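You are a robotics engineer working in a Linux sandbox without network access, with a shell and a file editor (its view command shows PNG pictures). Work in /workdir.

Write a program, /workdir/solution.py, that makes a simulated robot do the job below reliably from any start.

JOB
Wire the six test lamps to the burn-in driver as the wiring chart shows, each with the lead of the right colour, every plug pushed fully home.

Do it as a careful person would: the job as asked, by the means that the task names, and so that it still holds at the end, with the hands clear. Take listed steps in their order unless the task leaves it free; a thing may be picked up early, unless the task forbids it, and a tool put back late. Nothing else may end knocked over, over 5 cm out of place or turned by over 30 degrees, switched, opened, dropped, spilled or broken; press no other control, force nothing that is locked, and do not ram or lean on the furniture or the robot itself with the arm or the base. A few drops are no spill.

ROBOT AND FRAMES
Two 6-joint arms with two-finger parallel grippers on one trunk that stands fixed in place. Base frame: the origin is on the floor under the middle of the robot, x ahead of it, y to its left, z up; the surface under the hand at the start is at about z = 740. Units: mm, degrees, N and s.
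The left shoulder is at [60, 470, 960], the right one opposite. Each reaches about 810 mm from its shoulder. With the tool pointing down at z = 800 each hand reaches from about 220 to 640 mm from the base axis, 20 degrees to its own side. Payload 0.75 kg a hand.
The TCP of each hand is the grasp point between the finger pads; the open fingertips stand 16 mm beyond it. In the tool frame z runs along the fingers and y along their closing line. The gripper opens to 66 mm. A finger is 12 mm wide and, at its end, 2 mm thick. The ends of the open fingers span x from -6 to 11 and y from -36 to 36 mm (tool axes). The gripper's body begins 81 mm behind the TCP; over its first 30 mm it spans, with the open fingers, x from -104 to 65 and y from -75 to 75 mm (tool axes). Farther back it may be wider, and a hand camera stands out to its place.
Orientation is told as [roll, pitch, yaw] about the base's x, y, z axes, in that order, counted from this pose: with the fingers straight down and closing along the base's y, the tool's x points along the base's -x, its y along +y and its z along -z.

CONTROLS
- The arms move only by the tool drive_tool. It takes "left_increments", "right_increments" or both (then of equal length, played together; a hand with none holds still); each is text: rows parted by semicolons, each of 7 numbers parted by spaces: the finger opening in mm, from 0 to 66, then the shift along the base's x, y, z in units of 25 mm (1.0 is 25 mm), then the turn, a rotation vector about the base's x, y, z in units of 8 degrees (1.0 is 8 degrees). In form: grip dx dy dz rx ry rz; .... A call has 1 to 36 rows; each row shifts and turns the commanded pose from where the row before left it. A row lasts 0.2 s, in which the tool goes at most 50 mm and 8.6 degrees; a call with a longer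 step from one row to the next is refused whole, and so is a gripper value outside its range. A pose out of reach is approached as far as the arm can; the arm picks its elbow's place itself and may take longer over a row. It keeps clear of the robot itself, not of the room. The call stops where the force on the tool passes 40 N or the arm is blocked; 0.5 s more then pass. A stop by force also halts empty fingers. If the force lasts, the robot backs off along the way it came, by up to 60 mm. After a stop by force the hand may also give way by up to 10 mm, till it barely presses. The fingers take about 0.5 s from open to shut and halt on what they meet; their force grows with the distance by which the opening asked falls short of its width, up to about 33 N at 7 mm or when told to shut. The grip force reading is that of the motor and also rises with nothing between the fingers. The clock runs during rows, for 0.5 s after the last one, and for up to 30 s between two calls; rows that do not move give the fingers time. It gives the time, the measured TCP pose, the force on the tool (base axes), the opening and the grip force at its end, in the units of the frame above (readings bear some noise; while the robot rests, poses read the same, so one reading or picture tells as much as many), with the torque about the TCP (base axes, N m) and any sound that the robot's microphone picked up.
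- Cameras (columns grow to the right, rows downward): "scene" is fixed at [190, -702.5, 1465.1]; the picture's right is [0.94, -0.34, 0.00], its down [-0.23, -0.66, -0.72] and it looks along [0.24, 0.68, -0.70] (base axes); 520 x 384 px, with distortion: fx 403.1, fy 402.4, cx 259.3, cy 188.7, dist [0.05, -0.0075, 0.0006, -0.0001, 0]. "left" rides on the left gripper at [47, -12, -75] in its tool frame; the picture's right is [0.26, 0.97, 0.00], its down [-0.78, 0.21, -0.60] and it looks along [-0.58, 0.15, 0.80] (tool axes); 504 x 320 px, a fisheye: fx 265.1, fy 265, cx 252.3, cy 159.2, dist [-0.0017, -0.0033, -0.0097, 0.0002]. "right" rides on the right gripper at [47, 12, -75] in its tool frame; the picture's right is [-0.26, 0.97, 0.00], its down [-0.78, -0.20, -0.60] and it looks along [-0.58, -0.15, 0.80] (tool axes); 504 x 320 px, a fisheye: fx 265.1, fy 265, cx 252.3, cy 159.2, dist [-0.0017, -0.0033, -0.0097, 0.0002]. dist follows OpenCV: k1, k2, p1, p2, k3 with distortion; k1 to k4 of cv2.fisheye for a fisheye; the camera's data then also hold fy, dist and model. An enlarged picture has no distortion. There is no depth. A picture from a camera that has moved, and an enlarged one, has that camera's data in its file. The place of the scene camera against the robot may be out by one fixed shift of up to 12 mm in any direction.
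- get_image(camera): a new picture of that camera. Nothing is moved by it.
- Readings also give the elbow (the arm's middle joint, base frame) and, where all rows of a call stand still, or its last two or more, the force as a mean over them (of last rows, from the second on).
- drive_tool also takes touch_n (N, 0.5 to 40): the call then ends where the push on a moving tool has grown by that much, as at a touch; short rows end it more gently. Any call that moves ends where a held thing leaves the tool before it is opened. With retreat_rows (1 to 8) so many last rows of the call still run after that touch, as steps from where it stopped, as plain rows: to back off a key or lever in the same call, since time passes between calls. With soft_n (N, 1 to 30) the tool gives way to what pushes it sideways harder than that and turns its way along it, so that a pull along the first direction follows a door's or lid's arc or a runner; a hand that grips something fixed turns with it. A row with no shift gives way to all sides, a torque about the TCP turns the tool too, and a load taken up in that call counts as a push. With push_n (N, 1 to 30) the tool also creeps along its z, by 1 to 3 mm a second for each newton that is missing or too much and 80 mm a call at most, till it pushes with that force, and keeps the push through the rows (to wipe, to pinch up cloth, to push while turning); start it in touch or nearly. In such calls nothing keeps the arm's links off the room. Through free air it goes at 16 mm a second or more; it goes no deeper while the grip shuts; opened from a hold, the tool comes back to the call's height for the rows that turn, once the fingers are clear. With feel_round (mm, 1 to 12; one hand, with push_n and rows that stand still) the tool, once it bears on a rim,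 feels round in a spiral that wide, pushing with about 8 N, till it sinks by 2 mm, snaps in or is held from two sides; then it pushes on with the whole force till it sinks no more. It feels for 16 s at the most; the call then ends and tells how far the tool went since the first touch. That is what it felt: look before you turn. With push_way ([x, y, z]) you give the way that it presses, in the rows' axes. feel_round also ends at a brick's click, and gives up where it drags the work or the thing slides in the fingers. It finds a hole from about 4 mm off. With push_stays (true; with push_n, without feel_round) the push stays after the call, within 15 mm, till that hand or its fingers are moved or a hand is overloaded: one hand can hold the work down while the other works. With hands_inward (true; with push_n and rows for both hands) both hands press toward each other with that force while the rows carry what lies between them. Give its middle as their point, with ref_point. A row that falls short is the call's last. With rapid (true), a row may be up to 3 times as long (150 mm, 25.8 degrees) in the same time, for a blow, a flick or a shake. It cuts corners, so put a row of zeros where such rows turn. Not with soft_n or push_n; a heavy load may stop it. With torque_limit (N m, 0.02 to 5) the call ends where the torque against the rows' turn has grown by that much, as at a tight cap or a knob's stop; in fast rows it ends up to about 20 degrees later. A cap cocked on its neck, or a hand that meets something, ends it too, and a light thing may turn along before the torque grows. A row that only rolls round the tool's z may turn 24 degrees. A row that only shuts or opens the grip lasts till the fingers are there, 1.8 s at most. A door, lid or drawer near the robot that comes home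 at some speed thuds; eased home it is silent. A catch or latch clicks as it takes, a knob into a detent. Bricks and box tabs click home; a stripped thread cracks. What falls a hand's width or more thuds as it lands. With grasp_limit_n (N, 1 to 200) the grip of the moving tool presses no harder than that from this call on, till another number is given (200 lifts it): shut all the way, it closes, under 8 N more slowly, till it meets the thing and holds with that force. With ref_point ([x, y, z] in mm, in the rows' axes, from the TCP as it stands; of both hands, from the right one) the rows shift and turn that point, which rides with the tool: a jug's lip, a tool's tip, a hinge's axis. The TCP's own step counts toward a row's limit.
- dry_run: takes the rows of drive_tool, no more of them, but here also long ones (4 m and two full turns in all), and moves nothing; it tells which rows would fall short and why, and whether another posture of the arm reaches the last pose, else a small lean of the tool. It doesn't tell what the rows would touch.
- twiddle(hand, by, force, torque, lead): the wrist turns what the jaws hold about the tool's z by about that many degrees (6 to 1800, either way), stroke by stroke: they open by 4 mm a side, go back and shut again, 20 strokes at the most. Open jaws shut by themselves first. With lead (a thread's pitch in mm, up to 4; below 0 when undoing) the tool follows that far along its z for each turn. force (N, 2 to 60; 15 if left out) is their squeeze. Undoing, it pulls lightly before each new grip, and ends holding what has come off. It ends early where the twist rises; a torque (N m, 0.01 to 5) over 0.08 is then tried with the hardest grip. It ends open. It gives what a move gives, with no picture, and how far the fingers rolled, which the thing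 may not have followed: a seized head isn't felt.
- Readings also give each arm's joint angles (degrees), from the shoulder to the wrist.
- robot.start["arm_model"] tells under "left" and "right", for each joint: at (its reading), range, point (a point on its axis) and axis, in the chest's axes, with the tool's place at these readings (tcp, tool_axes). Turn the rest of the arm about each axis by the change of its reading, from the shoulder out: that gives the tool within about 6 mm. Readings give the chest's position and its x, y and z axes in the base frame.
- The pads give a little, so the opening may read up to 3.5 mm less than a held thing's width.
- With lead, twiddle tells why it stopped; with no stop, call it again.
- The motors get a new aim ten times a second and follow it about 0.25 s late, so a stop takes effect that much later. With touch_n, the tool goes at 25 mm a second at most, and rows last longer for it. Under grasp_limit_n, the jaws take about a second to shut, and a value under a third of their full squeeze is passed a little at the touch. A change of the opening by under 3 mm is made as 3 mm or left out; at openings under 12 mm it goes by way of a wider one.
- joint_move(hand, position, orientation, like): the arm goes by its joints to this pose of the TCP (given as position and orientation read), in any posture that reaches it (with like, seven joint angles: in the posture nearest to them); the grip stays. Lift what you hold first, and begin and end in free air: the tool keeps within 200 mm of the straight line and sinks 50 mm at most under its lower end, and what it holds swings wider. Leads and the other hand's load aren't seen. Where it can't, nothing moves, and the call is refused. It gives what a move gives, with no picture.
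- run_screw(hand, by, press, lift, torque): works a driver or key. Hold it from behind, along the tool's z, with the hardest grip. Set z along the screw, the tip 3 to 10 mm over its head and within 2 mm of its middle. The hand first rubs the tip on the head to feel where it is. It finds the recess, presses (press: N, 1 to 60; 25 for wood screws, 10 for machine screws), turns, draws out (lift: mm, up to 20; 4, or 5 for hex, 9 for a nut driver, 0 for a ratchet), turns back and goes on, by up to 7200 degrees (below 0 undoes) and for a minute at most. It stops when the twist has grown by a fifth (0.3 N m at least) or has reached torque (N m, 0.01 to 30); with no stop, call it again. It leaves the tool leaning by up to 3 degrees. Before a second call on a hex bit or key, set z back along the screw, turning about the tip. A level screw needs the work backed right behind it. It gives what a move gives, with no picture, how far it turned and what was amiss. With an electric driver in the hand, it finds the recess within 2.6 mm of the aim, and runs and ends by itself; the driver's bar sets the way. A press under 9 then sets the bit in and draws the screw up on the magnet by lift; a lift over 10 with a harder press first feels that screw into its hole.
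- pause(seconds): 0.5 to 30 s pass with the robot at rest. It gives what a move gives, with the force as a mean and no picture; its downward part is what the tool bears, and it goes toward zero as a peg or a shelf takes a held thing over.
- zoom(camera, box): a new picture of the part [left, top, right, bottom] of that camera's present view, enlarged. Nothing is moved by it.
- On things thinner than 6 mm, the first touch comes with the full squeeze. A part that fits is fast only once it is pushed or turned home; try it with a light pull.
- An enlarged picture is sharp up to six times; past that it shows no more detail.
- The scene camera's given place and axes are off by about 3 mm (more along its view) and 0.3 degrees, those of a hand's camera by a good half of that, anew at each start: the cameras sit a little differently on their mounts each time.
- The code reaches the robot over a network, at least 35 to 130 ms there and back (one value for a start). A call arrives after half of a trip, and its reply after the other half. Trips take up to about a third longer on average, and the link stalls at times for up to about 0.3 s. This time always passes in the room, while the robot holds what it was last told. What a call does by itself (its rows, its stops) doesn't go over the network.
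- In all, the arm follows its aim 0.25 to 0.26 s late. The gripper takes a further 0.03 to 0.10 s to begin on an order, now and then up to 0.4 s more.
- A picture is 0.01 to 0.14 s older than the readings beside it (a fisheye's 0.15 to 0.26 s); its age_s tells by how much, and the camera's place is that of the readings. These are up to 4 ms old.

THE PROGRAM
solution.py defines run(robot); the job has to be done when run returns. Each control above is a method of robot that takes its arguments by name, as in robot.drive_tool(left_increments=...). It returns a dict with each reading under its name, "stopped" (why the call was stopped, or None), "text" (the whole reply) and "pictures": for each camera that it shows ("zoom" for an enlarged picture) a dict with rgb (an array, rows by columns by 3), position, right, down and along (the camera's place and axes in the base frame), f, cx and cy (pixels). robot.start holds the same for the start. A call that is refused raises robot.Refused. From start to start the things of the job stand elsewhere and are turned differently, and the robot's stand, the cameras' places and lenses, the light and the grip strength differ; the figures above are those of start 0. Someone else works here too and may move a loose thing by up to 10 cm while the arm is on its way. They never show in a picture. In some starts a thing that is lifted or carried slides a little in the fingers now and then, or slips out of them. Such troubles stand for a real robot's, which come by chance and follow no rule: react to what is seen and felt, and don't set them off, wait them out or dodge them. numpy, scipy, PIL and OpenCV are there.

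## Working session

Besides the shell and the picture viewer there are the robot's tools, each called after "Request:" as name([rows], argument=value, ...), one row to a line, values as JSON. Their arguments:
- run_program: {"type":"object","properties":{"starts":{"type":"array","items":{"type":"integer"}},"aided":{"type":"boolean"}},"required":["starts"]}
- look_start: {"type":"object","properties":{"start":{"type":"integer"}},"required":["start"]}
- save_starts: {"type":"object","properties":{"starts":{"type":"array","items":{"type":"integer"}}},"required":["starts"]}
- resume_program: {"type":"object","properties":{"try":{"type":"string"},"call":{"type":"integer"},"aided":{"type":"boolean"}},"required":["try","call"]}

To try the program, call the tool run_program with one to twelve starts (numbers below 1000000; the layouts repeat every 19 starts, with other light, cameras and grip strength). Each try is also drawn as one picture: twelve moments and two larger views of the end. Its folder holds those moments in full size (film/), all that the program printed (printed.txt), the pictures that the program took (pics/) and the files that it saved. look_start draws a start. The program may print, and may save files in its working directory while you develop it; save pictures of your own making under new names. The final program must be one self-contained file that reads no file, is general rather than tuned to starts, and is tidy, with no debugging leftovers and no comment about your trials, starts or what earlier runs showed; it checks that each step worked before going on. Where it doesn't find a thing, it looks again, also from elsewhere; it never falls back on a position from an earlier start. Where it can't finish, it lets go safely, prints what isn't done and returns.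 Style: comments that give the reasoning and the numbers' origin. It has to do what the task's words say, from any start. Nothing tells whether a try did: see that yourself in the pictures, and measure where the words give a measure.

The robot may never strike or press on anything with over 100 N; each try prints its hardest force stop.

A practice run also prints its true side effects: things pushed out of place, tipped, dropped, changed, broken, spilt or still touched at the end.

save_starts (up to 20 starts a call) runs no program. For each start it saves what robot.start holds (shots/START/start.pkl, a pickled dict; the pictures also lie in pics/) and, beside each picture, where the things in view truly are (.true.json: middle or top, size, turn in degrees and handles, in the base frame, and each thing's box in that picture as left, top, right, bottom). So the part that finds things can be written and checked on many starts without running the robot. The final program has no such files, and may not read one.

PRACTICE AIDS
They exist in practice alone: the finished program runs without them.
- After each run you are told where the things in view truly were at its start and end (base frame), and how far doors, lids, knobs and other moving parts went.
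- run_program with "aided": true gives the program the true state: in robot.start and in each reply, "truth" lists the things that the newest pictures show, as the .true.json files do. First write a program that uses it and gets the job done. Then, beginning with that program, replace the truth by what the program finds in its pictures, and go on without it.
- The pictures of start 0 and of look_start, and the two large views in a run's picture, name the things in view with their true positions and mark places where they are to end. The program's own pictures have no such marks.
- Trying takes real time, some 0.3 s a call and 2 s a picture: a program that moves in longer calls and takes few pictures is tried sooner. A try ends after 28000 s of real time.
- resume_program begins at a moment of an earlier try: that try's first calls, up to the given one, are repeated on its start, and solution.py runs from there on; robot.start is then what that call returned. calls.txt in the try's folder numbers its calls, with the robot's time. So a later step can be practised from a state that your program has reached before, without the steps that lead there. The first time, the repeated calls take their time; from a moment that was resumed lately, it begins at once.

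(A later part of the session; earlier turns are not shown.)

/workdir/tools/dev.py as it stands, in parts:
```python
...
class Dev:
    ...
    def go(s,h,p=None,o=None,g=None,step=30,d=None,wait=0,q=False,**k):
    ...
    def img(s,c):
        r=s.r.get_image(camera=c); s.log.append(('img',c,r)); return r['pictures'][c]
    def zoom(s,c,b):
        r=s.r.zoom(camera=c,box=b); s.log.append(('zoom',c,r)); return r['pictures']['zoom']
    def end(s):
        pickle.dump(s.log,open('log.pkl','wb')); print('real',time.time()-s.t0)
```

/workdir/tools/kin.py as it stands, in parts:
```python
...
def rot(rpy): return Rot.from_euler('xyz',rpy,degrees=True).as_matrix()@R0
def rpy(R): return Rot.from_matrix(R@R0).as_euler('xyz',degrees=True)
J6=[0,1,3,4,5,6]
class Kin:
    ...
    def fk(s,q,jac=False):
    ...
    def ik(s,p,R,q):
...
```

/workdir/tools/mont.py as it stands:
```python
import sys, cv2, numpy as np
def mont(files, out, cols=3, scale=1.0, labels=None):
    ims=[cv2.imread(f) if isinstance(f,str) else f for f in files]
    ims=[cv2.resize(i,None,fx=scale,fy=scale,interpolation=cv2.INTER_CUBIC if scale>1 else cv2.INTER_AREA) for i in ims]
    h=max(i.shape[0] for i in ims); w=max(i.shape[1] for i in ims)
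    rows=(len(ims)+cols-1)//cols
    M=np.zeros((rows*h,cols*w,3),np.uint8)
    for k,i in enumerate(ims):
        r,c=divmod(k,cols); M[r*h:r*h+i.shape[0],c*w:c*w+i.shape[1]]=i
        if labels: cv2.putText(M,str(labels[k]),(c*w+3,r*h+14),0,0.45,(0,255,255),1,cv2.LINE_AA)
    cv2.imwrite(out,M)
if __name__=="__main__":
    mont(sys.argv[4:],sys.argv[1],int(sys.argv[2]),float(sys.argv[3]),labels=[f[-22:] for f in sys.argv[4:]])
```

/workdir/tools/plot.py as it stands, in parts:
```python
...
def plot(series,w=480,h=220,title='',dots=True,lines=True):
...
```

View /workdir/tmp/a.png

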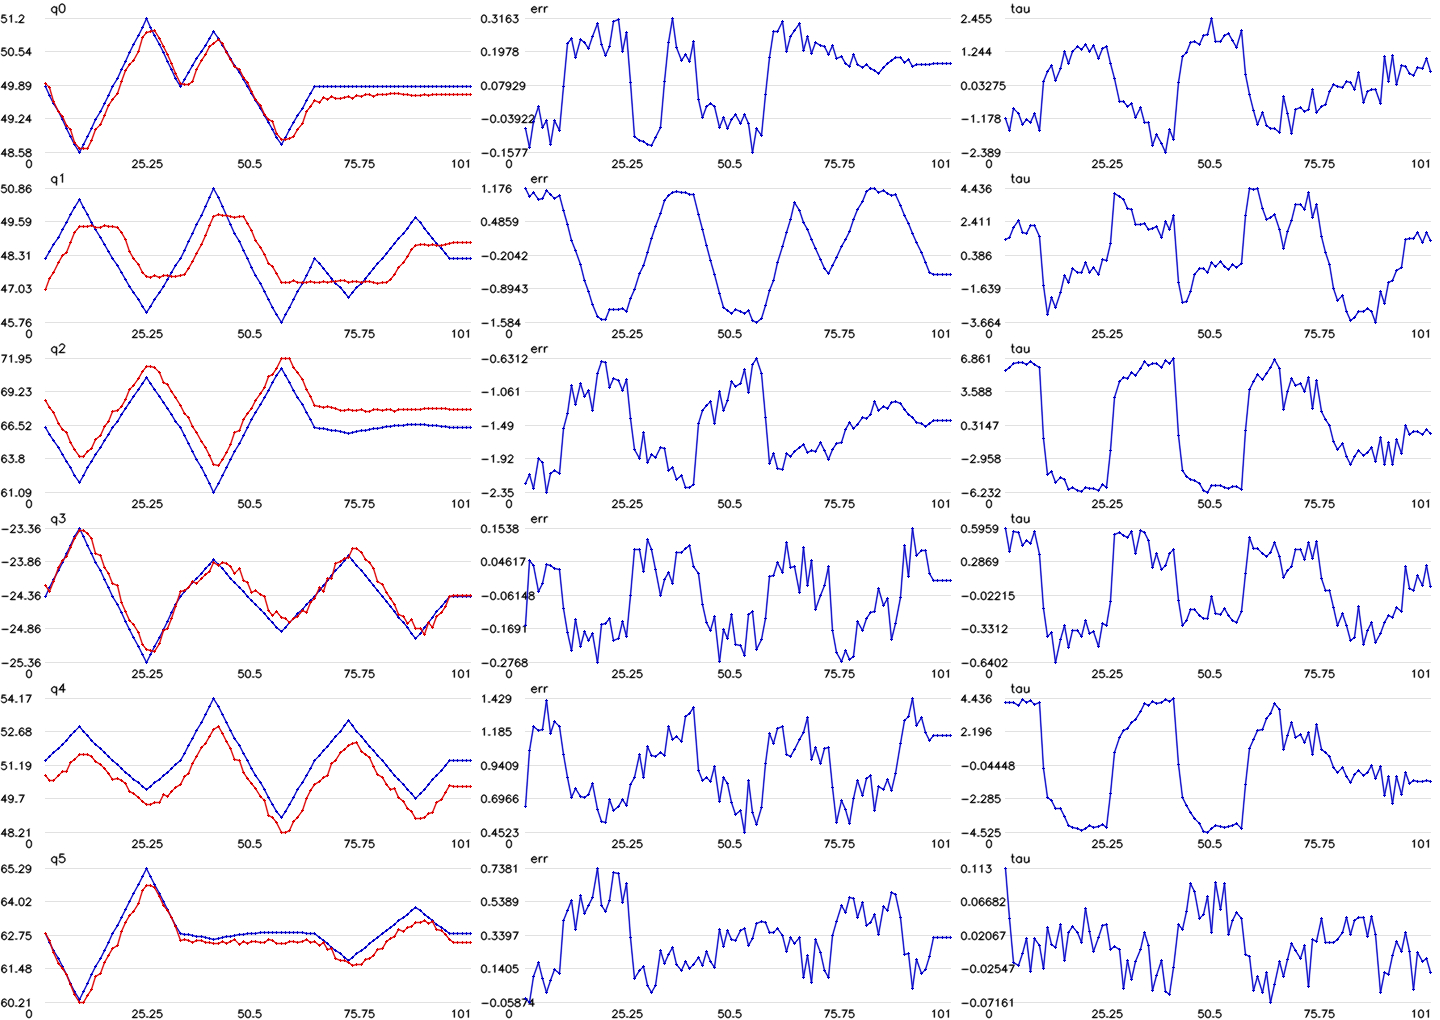

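```bash
cd /workdir; cat > tools/cam.py <<'E'
import numpy as np, cv2, json
class Cam:
    def __init__(s,d):
        s.d=d; s.rgb=d.get('rgb'); s.p=np.array(d['position'],float); s.R=np.array([d['right'],d['down'],d['along']],float).T
        u,_,v=np.linalg.svd(s.R); s.R=u@v
        s.K=np.array([[d['f'],0,d['cx']],[0,d.get('fy',d['f']),d['cy']],[0,0,1.]]); s.dist=np.array(d.get('dist',[0,0,0,0,0]),float); s.fish=d.get('model')=='fisheye'
    def projc(s,X):
        X=np.asarray(X,float);x,y,z=X[...,0],X[...,1],X[...,2];k=s.dist
        if s.fish:
            r=np.hypot(x,y)+1e-12;t=np.arctan2(r,z);t2=t*t;m=t*(1+t2*(k[0]+t2*(k[1]+t2*(k[2]+t2*k[3]))))/r;a,b=x*m,y*m
        else:
            x=x/z;y=y/z;r2=x*x+y*y;m=1+r2*(k[0]+r2*(k[1]+r2*k[4]));a=x*m+2*k[2]*x*y+k[3]*(r2+2*x*x);b=y*m+k[2]*(r2+2*y*y)+2*k[3]*x*y
        return np.stack([s.K[0,0]*a+s.K[0,2],s.K[1,1]*b+s.K[1,2]],-1)
    def proj(s,X): return s.projc((np.asarray(X,float)-s.p)@s.R)
    def rayc(s,uv):
        uv=np.asarray(uv,float).reshape(-1,1,2)
        n=(cv2.fisheye.undistortPoints(uv,s.K,s.dist) if s.fish else cv2.undistortPoints(uv,s.K,s.dist))[:,0]
        r=np.c_[n,np.ones(len(n))];return r/np.linalg.norm(r,axis=1)[:,None]
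    def ray(s,uv): return s.rayc(uv)@s.R.T
    def hit(s,uv,n,d):
        r=s.ray(uv);n=np.array(n,float);return s.p+r*((d-s.p@n)/(r@n))[:,None]
    def rect(s,o,a,b,w,h):
        X=np.array(o,float)+np.arange(w)[None,:,None]*np.array(a,float)+np.arange(h)[:,None,None]*np.array(b,float)
        m=s.proj(X).astype(np.float32);return cv2.remap(s.rgb,m[...,0],m[...,1],cv2.INTER_CUBIC)
def load(f):
    d=json.load(open(f[:-4]+'.json'));d['rgb']=cv2.imread(f)[...,::-1].copy();return Cam(d)
E
python3 - <<'E'
import sys,pickle,re; sys.path.insert(0,'tools')
from kin import *; from plot import *; from mont import mont; from cam import *
from scipy.optimize import least_squares
np.set_printoptions(precision=2,suppress=True,linewidth=200)
C=[Cam(r[2]['pictures']['right']) for r in pickle.load(open('runs/003_start0/log.pkl','rb')) if r[0]=='img']
G=[cv2.cvtColor(c.rgb,cv2.COLOR_RGB2GRAY) for c in C]
sd=np.std([cv2.GaussianBlur(g.astype(float)/g.mean(),(0,0),1) for g in G],0); mean=np.mean(G,0)
mask=cv2.erode((mean>55).astype(np.uint8),np.ones((41,41)))
mask=cv2.erode(cv2.morphologyEx((mean>55).astype(np.uint8),cv2.MORPH_CLOSE,np.ones((15,15))),np.ones((45,45)))
p0=cv2.goodFeaturesToTrack(G[0],80,.02,8,mask=mask);P=[p0];ok=np.ones(len(p0),bool)
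for a,b in zip(G,G[1:]):
    p,st,e=cv2.calcOpticalFlowPyrLK(a,b,P[-1],None,winSize=(15,15))
    p,st,e=cv2.calcOpticalFlowPyrLK(G[0],b,p0,p,winSize=(15,15),maxLevel=0,flags=cv2.OPTFLOW_USE_INITIAL_FLOW);ok&=(st[:,0]>0)&(e[:,0]<25);P.append(p)
P=np.array(P)[:,ok,0];print(P.shape)
X=[]
for j in range(P.shape[1]):
    A=0;b=0
    for c,p in zip(C,P[:,j]):
        r=c.ray(p)[0];M=np.eye(3)-np.outer(r,r);A=A+M;b=b+M@c.p
    X.append(np.linalg.solve(A,b))
X=np.array(X);res=np.array([c.proj(X)-p for c,p in zip(C,P)])
rm=np.sqrt((res**2).sum(2).mean(0));print(np.c_[X,rm][:25])
good=rm<np.median(rm)*1.3
im=C[0].rgb[...,::-1].copy()
for p in P[0][good]:cv2.circle(im,tuple(map(int,p)),2,(0,0,255),-1)
pos=np.array([c.p for c in C])
mont([im,plot([np.median(res[:,good,0],1),np.median(res[:,good,1],1)],h=320,title='res px'),plot(list((pos-pos[0]).T),h=320)],'tmp/a.png',3)
E
```

```text
(97, 36, 2)
[[ 684.28   -1.68  856.37    0.82]
 [ 701.95   13.37  878.61    0.71]
 [ 685.32  -18.99  848.06    0.76]
 [ 694.38  -77.85  859.2     0.71]
 [ 702.51    2.31  877.91    0.73]
 [ 685.2   -10.01  856.53    0.76]
 [ 530.83  -46.65  833.81    1.47]
 [ 528.97  -36.33  826.72    1.56]
 [ 533.05 -109.    805.59    1.26]
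 [ 530.34  -60.66  834.41    1.48]
 [ 532.58  -74.27  800.11    1.36]
 [ 531.7   -81.23  833.78    1.43]
 [ 530.18  -56.49  829.69    1.42]
 [ 531.33  -85.51  828.64    1.31]
 [ 530.65  -52.98  833.97    1.51]
 [ 532.54  -97.43  835.74    1.26]
 [ 531.72  -80.98  828.13    1.42]
 [ 532.85 -109.    812.99    1.18]
 [ 529.63  -37.11  831.03    1.46]
 [ 531.44  -90.77  835.53    1.28]
 [ 531.97 -103.21  836.32    1.3 ]
 [ 531.48  -67.83  807.01    1.49]
 [ 531.79  -69.44  802.64    1.51]
 [ 531.52  -90.83  828.37    1.31]
 [ 530.86  -68.87  827.37    1.48]]
```

View /workdir/tmp/a.png

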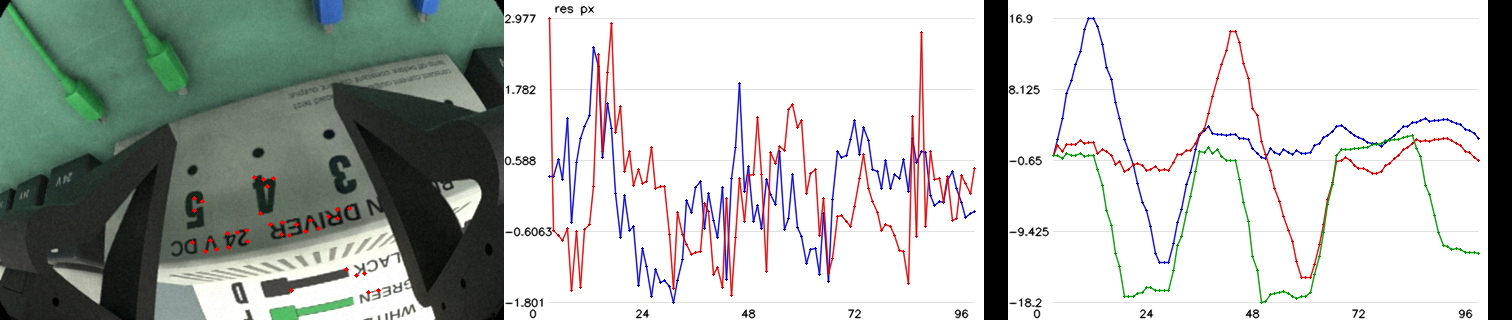

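```bash
cd /workdir; cat >> tools/dev.py <<'E'

from cam import Cam
W=np.array([.17,1.25,.6,.13,.25,.22])
class PDev(Dev):
    def __init__(s,robot,cmd=None,st=None):
        super().__init__(robot,cmd)
        st=st or robot.start
        s.K={h:Kin(st,h) for h in s.cmd}; s.bias={h:np.array([0,-.2,-1.4,0,.9,0.]) for h in s.cmd}; s.side={h:np.zeros(6) for h in s.cmd}
    def pose(s,h): return np.array(s.last[h+'_position']),rot(s.last[h+'_orientation'])
    def q(s,h): return s.K[h].ik(*s.pose(h),np.array(s.last[h+'_joint angles'])[J6])
    def mv(s,h,p=None,o=None,g=None,step=25,it=1,d=None,wait=0,q=False,**k):
        K=s.K[h]; p0,Ra=s.pose(h)
        p=p0 if p is None else np.array(p,float); R=Ra if o is None else (rot(o) if np.ndim(o)==1 else o)
        if d is not None:p=p+d
        if g is not None:s.g[h]=g
        for i in range(it):
            p0,Ra=s.pose(h);qq=s.q(h);qs=qq.copy()
            w=Rot.from_matrix(R@Ra.T).as_rotvec()
            if i and np.linalg.norm(p-p0)<.7:break
            n=int(max(1,np.ceil(np.linalg.norm(p-p0)/step),np.ceil(np.degrees(np.linalg.norm(w))/5)));rows=[]
            for t in np.arange(1,n+1)/n:
                qn=K.ik(p0+t*(p-p0),Rot.from_rotvec(w*t).as_matrix()@Ra,qq)
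                s.side[h]=np.where(abs(qn-qq)>.03,np.sign(qn-qq),s.side[h]);qq=qn
                pc,Rc=K.fk(qq+s.bias[h]+W*s.side[h])
                rows.append(' '.join('%.4f'%v for v in [s.g[h],*((pc-s.cmd[h][0])/25),*(Rot.from_matrix(Rc@s.cmd[h][1].T).as_rotvec(degrees=True)/8)]));s.cmd[h]=[pc,Rc]
            r=s.r.drive_tool(**{h+'_increments':';'.join(rows+['%g 0 0 0 0 0 0'%s.g[h]]*wait)},**k);s.last=r
            e=qq-s.q(h)
            if not k and it>1: s.bias[h]+=np.clip(e,-1,1)*.7
            s.log.append(('go',h,*s.cmd[h],r))
            if not q: print('MV',h[0],p,'err',s.pose(h)[0]-p,r[h+'_orientation'],'F',r[h+'_contact_force'],'g',r[h+'_gripper_width'],r[h+'_grip_force'],r['stopped'] or '')
            extra=[l for l in r['text'].split('\n') if not l.startswith(('left_','right_','chest','time_s')) and 'joints allow' not in l]
            if extra: print('   ',extra)
        return r
def tri(obs):
    A=0;b=0
    for c,p in obs:
        r=c.ray(p)[0];M=np.eye(3)-np.outer(r,r);A=A+M;b=b+M@c.p
    return np.linalg.solve(A,b)
def see(D,h,name,near):
    c=Cam(D.img(h));T=D.log[-1][2]['truth']
    T=T['things'] if isinstance(T,dict) else T
    t=min([t for t in T if t['name']==name],key=lambda t:np.linalg.norm(np.array(t['centre'][:2])-near[:2]))
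    b=t['box'];b=b[h] if isinstance(b,dict) else b
    return c,[(b[0]+b[2])/2,(b[1]+b[3])/2]
E
cat > solution.py <<'E'
import sys; sys.path.insert(0,'/workdir/tools')
from dev import *
def run(robot):
    D=PDev(robot);h='right'
    print(str(robot.start['truth'])[:500])
    D.mv('left',[350,300,950],[0,0,0])
    P=np.array([480,-163,747.]);o=[0,-20,-2];obs=[]
    for d in [(-30,25,60),(-30,-25,60),(-10,0,30)]:
        D.mv(h,P+d,o,g=40,it=2,wait=1)
        obs.append(see(D,h,'green plug',P))
    X=tri(obs);print(X)
    D.mv(h,X+[0,0,35],o,it=3);D.img(h)
    D.mv(h,X+[0,0,16],o,it=1,step=5);D.img(h)
    D.mv('left',[470,-20,800],[0,-35,-90]);D.zoom('left',[200,100,330,200])
    D.end()
E
```

```text
(no output)
```

Request:
run_program(starts=[0], aided=true)

```text
start 0: the program crashed; ended at 6 s after 4 calls; force stops 0; side effects: none; picture: runs/004_start0/film.png
truly, at the start (base frame, mm): red lead middle [332.0, 166.0, 745.0]; red plug middle [446.0, 146.0, 747.0], turned -117.0 degrees; red plug middle [445.0, 91.0, 747.0], turned -116.0 degrees; yellow lead middle [291.0, 231.0, 744.0]; yellow plug middle [430.0, 257.0, 747.0], turned -90.0 degrees; yellow plug middle [395.0, 195.0, 747.0], turned -84.0 degrees; blue lead middle [348.0, 21.0, 743.0]; blue plug middle [473.0, 45.0, 747.0], turned -93.0 degrees; blue plug middle [470.0, -15.0, 747.0], turned -93.0 degrees; white lead middle [271.0, -367.0, 743.0]; white plug middle [387.0, -314.0, 747.0], turned -79.0 degrees; white plug middle [398.0, -373.0, 747.0], turned -79.0 degrees; green lead middle [358.0, -130.0, 743.0]; green plug middle [483.0, -102.0, 747.0], turned -91.0 degrees; green plug middle [480.0, -163.0, 747.0], turned -92.0 degrees; black lead middle [276.0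, -220.0, 760.0]
truly, at the end (base frame, mm): red lead middle [332.0, 166.0, 745.0]; red plug middle [446.0, 146.0, 747.0], turned -117.0 degrees; red plug middle [445.0, 91.0, 747.0], turned -116.0 degrees; yellow lead middle [291.0, 231.0, 744.0]; yellow plug middle [430.0, 257.0, 747.0], turned -90.0 degrees; yellow plug middle [395.0, 195.0, 747.0], turned -84.0 degrees; blue lead middle [348.0, 21.0, 743.0]; blue plug middle [473.0, 45.0, 747.0], turned -93.0 degrees; blue plug middle [470.0, -15.0, 747.0], turned -93.0 degrees; white lead middle [271.0, -367.0, 743.0]; white plug middle [387.0, -314.0, 747.0], turned -79.0 degrees; white plug middle [398.0, -373.0, 747.0], turned -79.0 degrees; green lead middle [358.0, -130.0, 743.0]; green plug middle [483.0, -102.0, 747.0], turned -91.0 degrees; green plug middle [480.0, -163.0, 747.0], turned -92.0 degrees; black lead middle [276.0, -220.0, 760.0]
[{'name': 'red lead', 'centre': [332.0, 166.0, 745.0], 'corners': [[427.0, 156.0, 748.0], [258.0, 213.0, 743.0], [248.0, 174.0, 742.0], [426.0, 101.0, 747.0]], 'top_z': 749.0}, {'name': 'red plug', 'centre': [446.0, 146.0, 747.0], 'size': [14.0, 14.0, 46.0], 'yaw': -117.0, 'tilt': 87, 'foot_top_z': [739.0, 755.0]}, {'name': 'red plug', 'centre': [445.0, 91.0, 747.0], 'size': [14.0, 14.0, 46.0], 'yaw': -116.0, 'tilt': 90, 'foot_top_z': [740.0, 754.0]}, {'name': 'yellow lead', 'centre': [291.0, 23
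MV l [350. 300. 950.] err [ 2.5 -1.3 11.2] [-0.3, -0.6, -0.3] F [13.1, -8.1, 2.0] g 66.0 0.0 
MV r [ 450. -138.  807.] err [ 1.  -1.  -0.5] [-0.3, -19.9, -1.7] F [1.5, 2.1, 5.1] g 39.9 0.1 
MV r [ 450. -138.  807.] err [0.5 0.8 2.5] [0.3, -20.5, -2.1] F [11.7, 11.5, -6.4] g 39.9 0.1 
Traceback (most recent call last):
  File "solution.py", line 10, in run
    obs.append(see(D,h,'green plug',P))
               ~~~^^^^^^^^^^^^^^^^^^^^
  File "/workdir/tools/dev.py", line 74, in see
    b=t['box'];b=b[h] if isinstance(b,dict) else b
      ~^^^^^^^
KeyError: 'box'
```

```bash
cd /workdir; cat >> tools/dev.py <<'E'
import cv2
def see(D,h,name,near):
    c=Cam(D.img(h));f=c.rgb.astype(float)+8
    m={'blue':f[...,2]/f[...,1]>1.25,'red':f[...,0]/f[...,1]>1.8}[name].astype(np.uint8)
    k=int(265*9/np.linalg.norm(c.p-near))|1
    m=cv2.morphologyEx(m,cv2.MORPH_OPEN,cv2.getStructuringElement(cv2.MORPH_ELLIPSE,(k,k)))
    n,l,st,ce=cv2.connectedComponentsWithStats(m);ce=ce[1:]
    return c,ce[np.argmin(np.linalg.norm(ce-c.proj(near),axis=1))]
E
cat > solution.py <<'E'
import sys; sys.path.insert(0,'/workdir/tools')
from dev import *
def run(robot):
    D=PDev(robot);h='right'
    D.mv('left',[350,300,950],[0,0,0])
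    P=np.array([470,-15,747.]);o=[0,-20,-2];obs=[]
    for d in [(-30,25,60),(-30,-25,60),(-20,0,30)]:
        D.mv(h,P+d,o,g=40,it=2,wait=1)
        obs.append(see(D,h,'blue',P))
    X=tri(obs);print(X)
    D.mv(h,X+[0,0,35],o,it=3);D.img(h)
    D.mv(h,X+[0,0,16],o,it=1,step=5);D.img(h)
    D.mv('left',[440,170,800],[0,-35,-75]);D.img('left');D.zoom('left',[180,60,330,200])
    D.end()
E
```

```text
(no output)
```

Request:
run_program(starts=[0], aided=true)

```text
start 0: the program ran to its end; ended at 19 s after 18 calls; force stops 0; side effects: none; picture: runs/005_start0/film.png
truly, at the start (base frame, mm): red lead middle [332.0, 166.0, 745.0]; red plug middle [446.0, 146.0, 747.0], turned -117.0 degrees; red plug middle [445.0, 91.0, 747.0], turned -116.0 degrees; yellow lead middle [291.0, 231.0, 744.0]; yellow plug middle [430.0, 257.0, 747.0], turned -90.0 degrees; yellow plug middle [395.0, 195.0, 747.0], turned -84.0 degrees; blue lead middle [348.0, 21.0, 743.0]; blue plug middle [473.0, 45.0, 747.0], turned -93.0 degrees; blue plug middle [470.0, -15.0, 747.0], turned -93.0 degrees; white lead middle [271.0, -367.0, 743.0]; white plug middle [387.0, -314.0, 747.0], turned -79.0 degrees; white plug middle [398.0, -373.0, 747.0], turned -79.0 degrees; green lead middle [358.0, -130.0, 743.0]; green plug middle [483.0, -102.0, 747.0], turned -91.0 degrees; green plug middle [480.0, -163.0, 747.0], turned -92.0 degrees; black lead middle [276.0, -220.0, 760.0]
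truly, at the end (base frame, mm): red lead middle [332.0, 166.0, 745.0]; red plug middle [446.0, 146.0, 747.0], turned -117.0 degrees; red plug middle [445.0, 91.0, 747.0], turned -116.0 degrees; yellow lead middle [291.0, 231.0, 744.0]; yellow plug middle [430.0, 257.0, 747.0], turned -90.0 degrees; yellow plug middle [395.0, 195.0, 747.0], turned -84.0 degrees; blue lead middle [348.0, 21.0, 743.0]; blue plug middle [473.0, 45.0, 747.0], turned -93.0 degrees; blue plug middle [470.0, -15.0, 747.0], turned -93.0 degrees; white lead middle [271.0, -367.0, 743.0]; white plug middle [387.0, -314.0, 747.0], turned -79.0 degrees; white plug middle [398.0, -373.0, 747.0], turned -79.0 degrees; green lead middle [358.0, -130.0, 743.0]; green plug middle [483.0, -102.0, 747.0], turned -91.0 degrees; green plug middle [480.0, -163.0, 747.0], turned -92.0 degrees; black lead middle [276.0, -220.0, 760.0]
MV l [350. 300. 950.] err [ 2.5 -1.3 11.2] [-0.3, -0.6, -0.3] F [13.1, -8.1, 2.0] g 66.0 0.0 
MV r [440.  10. 807.] err [-0.7 -1.  -2.8] [-0.4, -19.9, -1.9] F [-15.0, -25.2, 2.3] g 39.9 0.1 
MV r [440.  10. 807.] err [2.8 3.5 5. ] [1.1, -20.7, -2.2] F [17.9, 28.6, -4.4] g 39.9 0.1 
MV r [440. -40. 807.] err [-1.6 -3.6 -1.2] [-0.4, -19.9, -2.0] F [13.8, 20.1, -5.7] g 39.9 0.0 
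MV r [440. -40. 807.] err [-1.1 -0.6 -1.1] [-0.4, -19.6, -1.8] F [-14.0, -19.4, 1.7] g 39.9 0.1 
MV r [450. -15. 777.] err [-0.6 -0.9 -2. ] [-0.2, -19.9, -1.7] F [-15.1, -22.3, 2.5] g 39.9 0.1 
MV r [450. -15. 777.] err [0.3 1.3 1.4] [0.3, -20.1, -2.3] F [0.6, 1.2, -6.2] g 39.9 0.3 
[467.98 -16.45 749.32]
MV r [467.98 -16.45 784.32] err [-0.88 -1.15 -1.52] [-0.1, -19.9, -2.1] F [-18.0, -23.3, 3.7] g 39.9 0.0 
MV r [467.98 -16.45 784.32] err [-0.08 -0.25 -0.42] [0.0, -19.8, -2.1] F [-18.3, -24.1, 2.2] g 39.9 0.0 
MV r [467.98 -16.45 765.32] err [-0.78 -2.45 -1.62] [-0.4, -19.8, -1.9] F [-0.9, -1.9, 4.8] g 39.9 0.0 
MV l [440. 170. 800.] err [ 2.  -2.1  4.7] [-1.4, -35.8, -75.2] F [-13.8, 5.5, 5.1] g 66.0 0.0 
real 17.359145641326904
```

```bash
cd /workdir; python3 tools/mont.py tmp/a.png 3 1 $(ls runs/005*/pics/*.png | tail -3)
```

```text
(no output)
```

View /workdir/tmp/a.png

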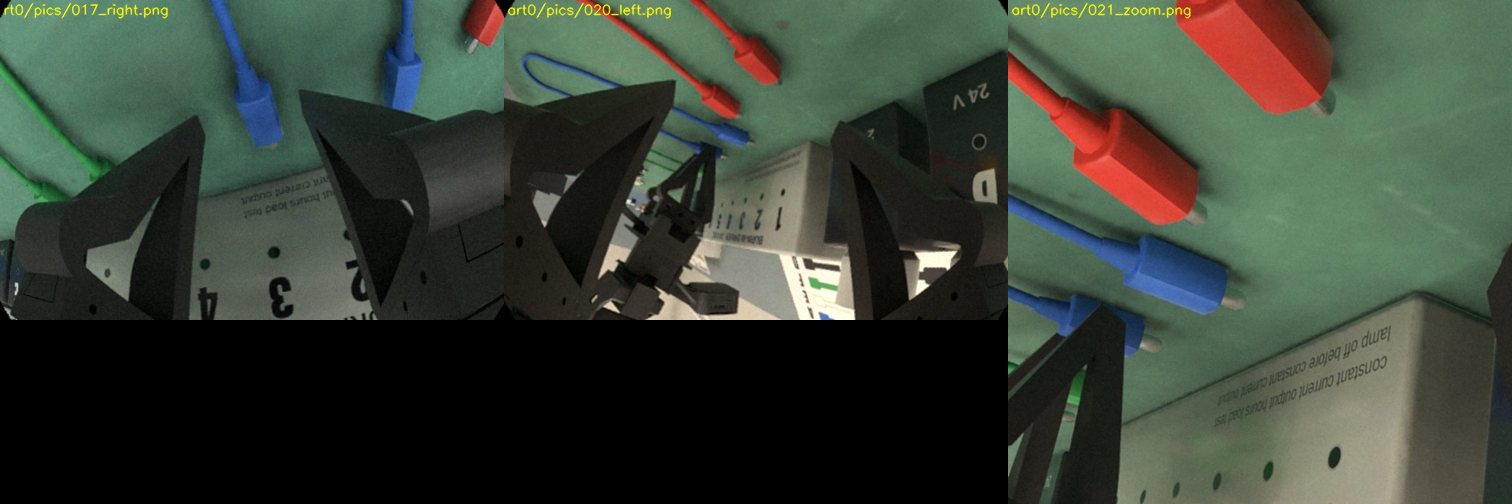

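```bash
cd /workdir; cat > solution.py <<'E'
import sys; sys.path.insert(0,'/workdir/tools')
from dev import *
def zoomat(D,c,X,half):
    cam=Cam(D.img(c));u,v=cam.proj(X);return Cam(D.zoom(c,[int(u-half),int(v-half),int(u+half),int(v+half)]))
def hole(D,h,near):
    c=Cam(D.img(h));g=cv2.cvtColor(c.rgb,cv2.COLOR_RGB2GRAY).astype(np.float32)
    r=265*2.9/np.linalg.norm(c.p-near);n=int(r*2.2);y,x=np.mgrid[-n:n+1,-n:n+1]
    m=cv2.matchTemplate(g,(np.hypot(x,y)>r).astype(np.float32),cv2.TM_CCOEFF_NORMED)
    u,v=c.proj(near);y,x=np.mgrid[:m.shape[0],:m.shape[1]];m[np.hypot(x+n-u,y+n-v)>r*4]=-1
    j=np.unravel_index(m.argmax(),m.shape);print('hole',m.max(),j[1]+n,j[0]+n,u,v);return c,[j[1]+n,j[0]+n]
def run(robot):
    D=PDev(robot);h='right'
    D.mv('left',[350,300,950],[0,0,0],q=1)
    P=np.array([470,-15,747.]);o=[0,-20,-2];obs=[]
    X=np.array([467.98,-16.45,749.32]);H=np.array([532,-40,790.])
    for d in [(-20,-5,60),(-20,-40,60),(0,-25,30)]:
        D.mv(h,P+d,o,g=50,wait=1,q=1)
        obs.append(hole(D,h,H))
    H=tri(obs);print('H',H)
    D.mv('left',[440,170,800],[0,-35,-75],q=1)
    D.mv(h,X+[0,0,35],o,it=3,g=34,q=1)
    D.mv(h,X+[0,2,16],o,step=5)
    for z in (13,10,7,4):
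        D.mv(h,X+[0,2,z],o);zoomat(D,'left',X,30)
    D.go(h,g=0,wait=3);zoomat(D,'left',X,30);D.zoom(h,[200,60,310,190])
    D.mv(h,X+[0,0,40],o,step=10);zoomat(D,'left',X+[0,0,35],30);D.img(h);D.zoom(h,[200,60,310,190])
    D.mv(h,H+[-50,0,10],o,step=10,it=2);D.img(h);D.zoom(h,[200,60,310,190])
    D.mv(h,H+[-35,0,10],o,step=10,it=2);D.img(h);D.zoom(h,[200,60,310,190]);zoomat(D,'left',H+[-15,0,0],30)
    print(D.cmd[h][0],rpy(D.cmd[h][1]),D.bias)
    D.end()
E
```

```text
(no output)
```

Request:
run_program(starts=[0], aided=true)

```text
start 0: the program ran to its end; ended at 29 s after 43 calls; force stops 0; side effects: bi blue lead b is still touched; picture: runs/006_start0/film.png
truly, at the start (base frame, mm): red lead middle [332.0, 166.0, 745.0]; red plug middle [446.0, 146.0, 747.0], turned -117.0 degrees; red plug middle [445.0, 91.0, 747.0], turned -116.0 degrees; yellow lead middle [291.0, 231.0, 744.0]; yellow plug middle [430.0, 257.0, 747.0], turned -90.0 degrees; yellow plug middle [395.0, 195.0, 747.0], turned -84.0 degrees; blue lead middle [348.0, 21.0, 743.0]; blue plug middle [473.0, 45.0, 747.0], turned -93.0 degrees; blue plug middle [470.0, -15.0, 747.0], turned -93.0 degrees; white lead middle [271.0, -367.0, 743.0]; white plug middle [387.0, -314.0, 747.0], turned -79.0 degrees; white plug middle [398.0, -373.0, 747.0], turned -79.0 degrees; green lead middle [358.0, -130.0, 743.0]; green plug middle [483.0, -102.0, 747.0], turned -91.0 degrees; green plug middle [480.0, -163.0, 747.0], turned -92.0 degrees; black lead middle [276.0, -220.0, 760.0]
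truly, at the end (base frame, mm): red lead middle [332.0, 166.0, 745.0]; red plug middle [446.0, 146.0, 747.0], turned -117.0 degrees; red plug middle [445.0, 91.0, 747.0], turned -116.0 degrees; yellow lead middle [291.0, 231.0, 744.0]; yellow plug middle [430.0, 257.0, 747.0], turned -90.0 degrees; yellow plug middle [395.0, 195.0, 747.0], turned -84.0 degrees; blue lead middle [363.0, 3.0, 752.0]; blue plug middle [473.0, 45.0, 747.0], turned -93.0 degrees; blue plug middle [497.0, -30.0, 782.0], turned -94.0 degrees; white lead middle [271.0, -367.0, 743.0]; white plug middle [387.0, -314.0, 747.0], turned -79.0 degrees; white plug middle [398.0, -373.0, 747.0], turned -79.0 degrees; green lead middle [358.0, -130.0, 743.0]; green plug middle [483.0, -102.0, 747.0], turned -91.0 degrees; green plug middle [480.0, -163.0, 747.0], turned -92.0 degrees; black lead middle [276.0, -220.0, 760.0]
hole 0.91719913 270 197 254.45451266951784 203.325074174777
hole 0.9244246 324 178 309.4752968528656 188.38980835430016
hole 0.91361225 310 219 291.01520720209504 230.018772816585
H [531.61 -29.46 786.49]
MV r [467.98 -14.45 765.32] err [0.02 0.25 0.38] [0.0, -20.3, -1.9] F [-15.8, -21.9, 5.1] g 33.9 0.1 
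MV r [467.98 -14.45 762.32] err [1.12 1.55 1.88] [0.4, -20.5, -1.9] F [-9.1, -12.6, 5.1] g 33.9 0.0 
MV r [467.98 -14.45 759.32] err [2.12 0.95 3.78] [0.6, -20.4, -2.1] F [-0.3, -0.1, 5.3] g 33.9 0.0 
MV r [467.98 -14.45 756.32] err [ 0.92 -0.05  2.78] [0.0, -20.3, -1.8] F [-16.5, -24.4, 6.0] g 34.2 0.8 
MV r [467.98 -14.45 753.32] err [0.92 0.15 5.78] [0.1, -20.4, -1.8] F [-13.8, -19.1, 8.8] g 34.5 1.7 
GO r [470.53  -8.07 755.36] [  0.73 -20.3   -2.53] -> [469.7, -12.0, 758.8] [0.7, -20.7, -2.2] F [-7.8, -11.0, 6.6] g 12.6 33.4 None 21.6
MV r [467.98 -16.45 789.32] err [ 0.02 -0.75 -1.32] [0.3, -20.2, -2.1] F [16.7, 22.9, -7.0] g 12.3 33.2 
MV r [481.61 -29.46 796.49] err [ 0.59  0.56 -0.29] [0.1, -20.0, -2.0] F [-3.0, -3.8, -8.0] g 12.3 32.8 
MV r [481.61 -29.46 796.49] err [-1.01 -1.24  0.31] [-0.2, -19.9, -1.9] F [19.0, 24.1, -6.4] g 12.3 33.1 
MV r [496.61 -29.46 796.49] err [ 0.49 -0.04  1.51] [0.1, -20.0, -2.0] F [-20.2, -24.1, 1.4] g 12.3 32.3 
MV r [496.61 -29.46 796.49] err [-0.61 -0.94 -1.99] [-0.1, -20.0, -2.0] F [6.8, 7.0, 4.8] g 12.3 33.6 
[496.07 -27.78 791.06] [ -0.45 -19.84  -2.1 ] {'left': array([ 0. , -0.2, -1.4,  0. ,  0.9,  0. ]), 'right': array([ 0.03,  0.08, -2.5 ,  0.09,  1.28, -0.07])}
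real 42.41412377357483
```

```bash
cd /workdir; python3 tools/mont.py tmp/a.png 4 0.75 $(ls runs/006*/pics/*zoom.png) $(ls runs/006*/pics/*right.png | tail -2)
```

```text
(no output)
```

View /workdir/tmp/a.png

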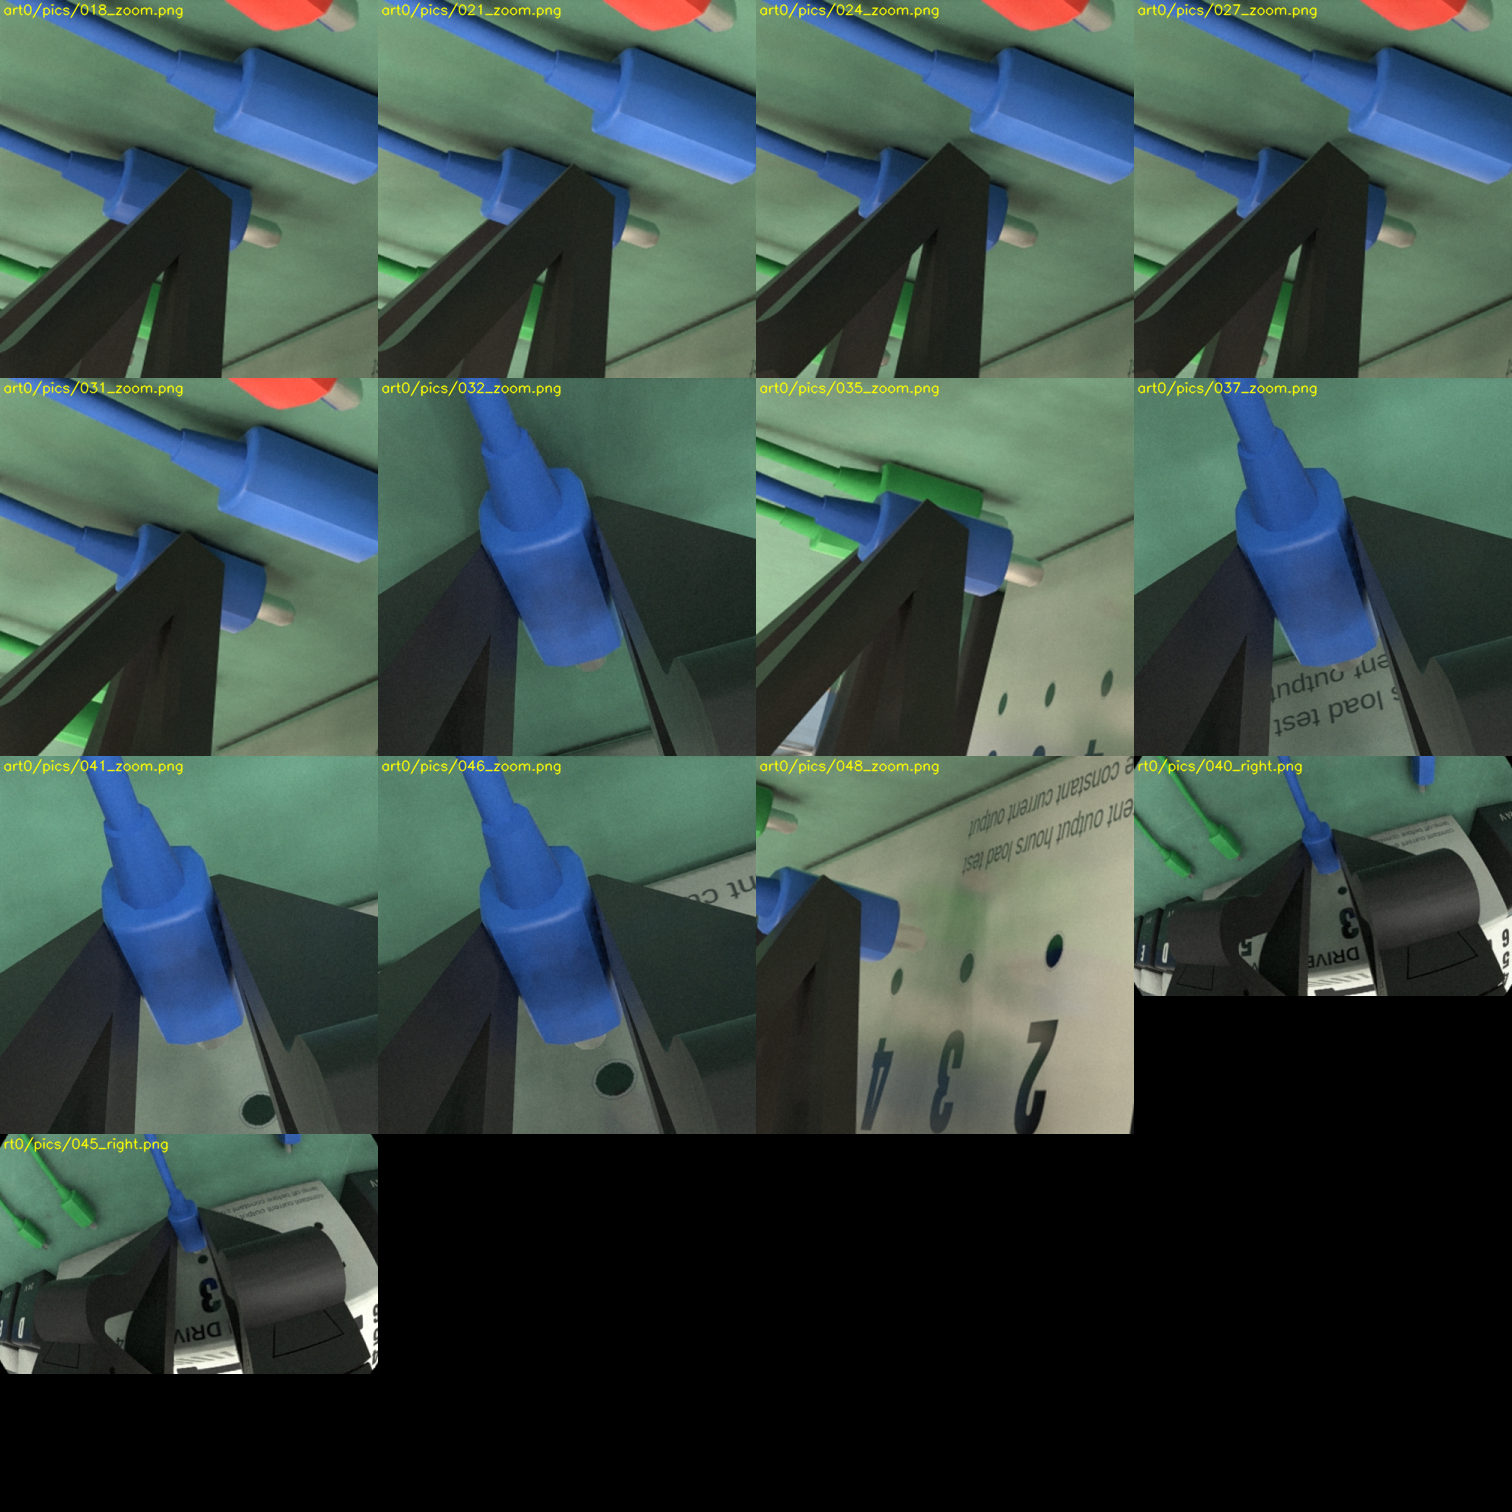

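```bash
cd /workdir; cat >> tools/dev.py <<'E'
def zoomat(D,c,X,half):
    cam=Cam(D.img(c));u,v=cam.proj(X);return Cam(D.zoom(c,[int(u-half),int(v-half),int(u+half),int(v+half)]))
def hole(D,h,near):
    c=Cam(D.img(h));g=cv2.cvtColor(c.rgb,cv2.COLOR_RGB2GRAY).astype(np.float32)
    r=265*2.9/np.linalg.norm(c.p-near);n=int(r*2.2);y,x=np.mgrid[-n:n+1,-n:n+1]
    m=cv2.matchTemplate(g,(np.hypot(x,y)>r).astype(np.float32),cv2.TM_CCOEFF_NORMED)
    u,v=c.proj(near);y,x=np.mgrid[:m.shape[0],:m.shape[1]];m[np.hypot(x+n-u,y+n-v)>r*4]=-1
    j=np.unravel_index(m.argmax(),m.shape);print('hole',m.max(),j[1]+n,j[0]+n,u,v);return c,[j[1]+n,j[0]+n]
def tr(D,name):
    T=[l for l in D.log if l[0]!='go'][-1][2].get('truth',[]);print('  truth',[(t['centre'],t['yaw']+90,t['tilt']) for t in T if t['name']==name])
E
cat > solution.py <<'E'
import sys; sys.path.insert(0,'/workdir/tools')
from dev import *
def run(robot):
    st=pickle.load(open('/workdir/shots/0/start.pkl','rb'))
    print(robot.start.keys())
    robot.start=robot.pause(seconds=.5)
    D=PDev(robot,{'right':([496.07,-27.78,791.06],[-0.45,-19.84,-2.1])},st);h='right'
    D.bias[h]=np.array([ 0.03,  0.08, -2.5 ,  0.09,  1.28, -0.07])
    H=np.array([531.61,-29.46,786.49]);o=[0,-20,-2]
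    def look(): zoomat(D,'left',H+[-15,0,0],30);D.zoom(h,[200,60,310,190]);tr(D,'blue plug')
    D.mv(h,H+[-29,0,10],o);look()
    D.go(h,wait=2,push_n=12,push_way=[1,0,0],feel_round=5);look()
    D.go(h,wait=10,push_n=25,push_way=[1,0,0]);look()
    D.go(h,wait=10,push_n=30,push_way=[1,0,0]);look()
    D.go(h,wait=2,g=22);look()
    D.go(h,d=[-10,0,30]);look()
    D.end()
E
```

```text
(no output)
```

Request:
resume_program(try="006_start0", call=43, aided=true)

```text
start 0: the program ran to its end; ended at 40 s after 25 calls; force stops 2, the hardest at 40 N; side effects: none; picture: runs/007_start0/film.png
truly, at the start (base frame, mm): red lead middle [332.0, 166.0, 745.0]; red plug middle [446.0, 146.0, 747.0], turned -117.0 degrees; red plug middle [445.0, 91.0, 747.0], turned -116.0 degrees; yellow lead middle [291.0, 231.0, 744.0]; yellow plug middle [430.0, 257.0, 747.0], turned -90.0 degrees; yellow plug middle [395.0, 195.0, 747.0], turned -84.0 degrees; blue lead middle [348.0, 21.0, 743.0]; blue plug middle [473.0, 45.0, 747.0], turned -93.0 degrees; blue plug middle [470.0, -15.0, 747.0], turned -93.0 degrees; white lead middle [271.0, -367.0, 743.0]; white plug middle [387.0, -314.0, 747.0], turned -79.0 degrees; white plug middle [398.0, -373.0, 747.0], turned -79.0 degrees; green lead middle [358.0, -130.0, 743.0]; green plug middle [483.0, -102.0, 747.0], turned -91.0 degrees; green plug middle [480.0, -163.0, 747.0], turned -92.0 degrees; black lead middle [276.0, -220.0, 760.0]
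truly, at the end (base frame, mm): red lead middle [332.0, 166.0, 745.0]; red plug middle [446.0, 146.0, 747.0], turned -117.0 degrees; red plug middle [445.0, 91.0, 747.0], turned -116.0 degrees; yellow lead middle [291.0, 231.0, 744.0]; yellow plug middle [430.0, 257.0, 747.0], turned -90.0 degrees; yellow plug middle [395.0, 195.0, 747.0], turned -84.0 degrees; blue lead middle [363.0, 2.0, 743.0]; blue plug middle [473.0, 45.0, 747.0], turned -93.0 degrees; blue plug middle [498.0, -30.0, 747.0], turned -92.0 degrees; white lead middle [271.0, -367.0, 743.0]; white plug middle [387.0, -314.0, 747.0], turned -79.0 degrees; white plug middle [398.0, -373.0, 747.0], turned -79.0 degrees; green lead middle [358.0, -130.0, 743.0]; green plug middle [483.0, -102.0, 747.0], turned -91.0 degrees; green plug middle [480.0, -163.0, 747.0], turned -92.0 degrees; black lead middle [276.0, -220.0, 760.0]
d cy of its own', 'truth', 'pictures', 'arm_model'])
MV r [502.61 -29.46 796.49] err [1.29 0.56 1.71] [0.3, -20.2, -2.2] F [-21.7, -25.7, 0.8] g 66.0 0.1 
  truth [([473.0, 45.0, 747.0], -3.0, 90), ([498.0, -30.0, 747.0], -2.0, 90)]
GO r [506.9  -26.78 798.88] [  0.22 -20.11  -2.44] -> [520.6, -25.6, 796.7] [-0.3, -19.5, -0.9] F [15.3, 17.6, 0.7] g 66.0 0.0 stopped in row 3 (right hand): the force on the tool passed its limit at 40 N (the readings are from after the stop); the commanded pose is now the measured one 33.8
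    ['stops so far: 1, the hardest at 40 N', 'stopped in row 3 (right hand): the force on the tool passed its limit at 40 N (the readings are from after the stop); the commanded pose is now the measured one']
  truth [([473.0, 45.0, 747.0], -3.0, 90), ([498.0, -30.0, 747.0], -2.0, 90)]
GO r [506.9  -26.78 798.88] [  0.22 -20.11  -2.44] -> [519.0, -25.5, 784.1] [-1.6, -18.3, 0.8] F [22.6, 27.2, -5.7] g 66.0 0.0 stopped in row 3 (right hand): the force on the tool passed its limit at 40 N (the readings are from after the stop); the commanded pose is now the measured one 35.3
    ['right hand out of reach, approached as far as the arm can: row 3 (row 3: joint 2 at its end (1 is at the shoulder); short by 0.0 mm and 0.0 degrees)', 'stops so far: 2, the hardest at 40 N', 'stopped in row 3 (right hand): the force on the tool passed its limit at 40 N (the readings are from after the stop); the commanded pose is now the measured one']
  truth [([473.0, 45.0, 747.0], -3.0, 90), ([498.0, -30.0, 747.0], -2.0, 90)]
GO r [506.9  -26.78 798.88] [  0.22 -20.11  -2.44] -> [523.4, -19.2, 801.8] [-0.9, -18.9, 1.5] F [-23.8, -23.5, 1.6] g 65.4 0.0 None 36.7
    ['right hand out of reach, approached as far as the arm can: row 2 (row 2: joint 2 at its end (1 is at the shoulder); short by 0.0 mm and 0.0 degrees)', 'stops so far: 2, the hardest at 40 N']
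  truth [([473.0, 45.0, 747.0], -3.0, 90), ([498.0, -30.0, 747.0], -2.0, 90)]
GO r [506.9  -26.78 798.88] [  0.22 -20.11  -2.44] -> [523.4, -18.1, 802.0] [-0.5, -19.0, 1.4] F [8.4, 14.4, 3.8] g 21.6 0.1 None 38.5
    ['stops so far: 2, the hardest at 40 N']
  truth [([473.0, 45.0, 747.0], -3.0, 90), ([498.0, -30.0, 747.0], -2.0, 90)]
GO r [496.9  -26.78 828.88] [  0.22 -20.11  -2.44] -> [520.5, -23.7, 812.1] [-1.4, -18.4, 0.6] F [15.8, 17.2, -5.3] g 21.9 0.1 None 39.9
    ['stops so far: 2, the hardest at 40 N']
  truth [([473.0, 45.0, 747.0], -3.0, 90), ([498.0, -30.0, 747.0], -2.0, 90)]
real 19.918941497802734
```

```bash
cd /workdir; ls runs; python3 tools/mont.py tmp/a.png 4 0.7 $(ls runs/007*/pics/*zoom.png | tail -12)
```

```text
002_start0
003_start0
004_start0
005_start0
006_start0
007_start0
```

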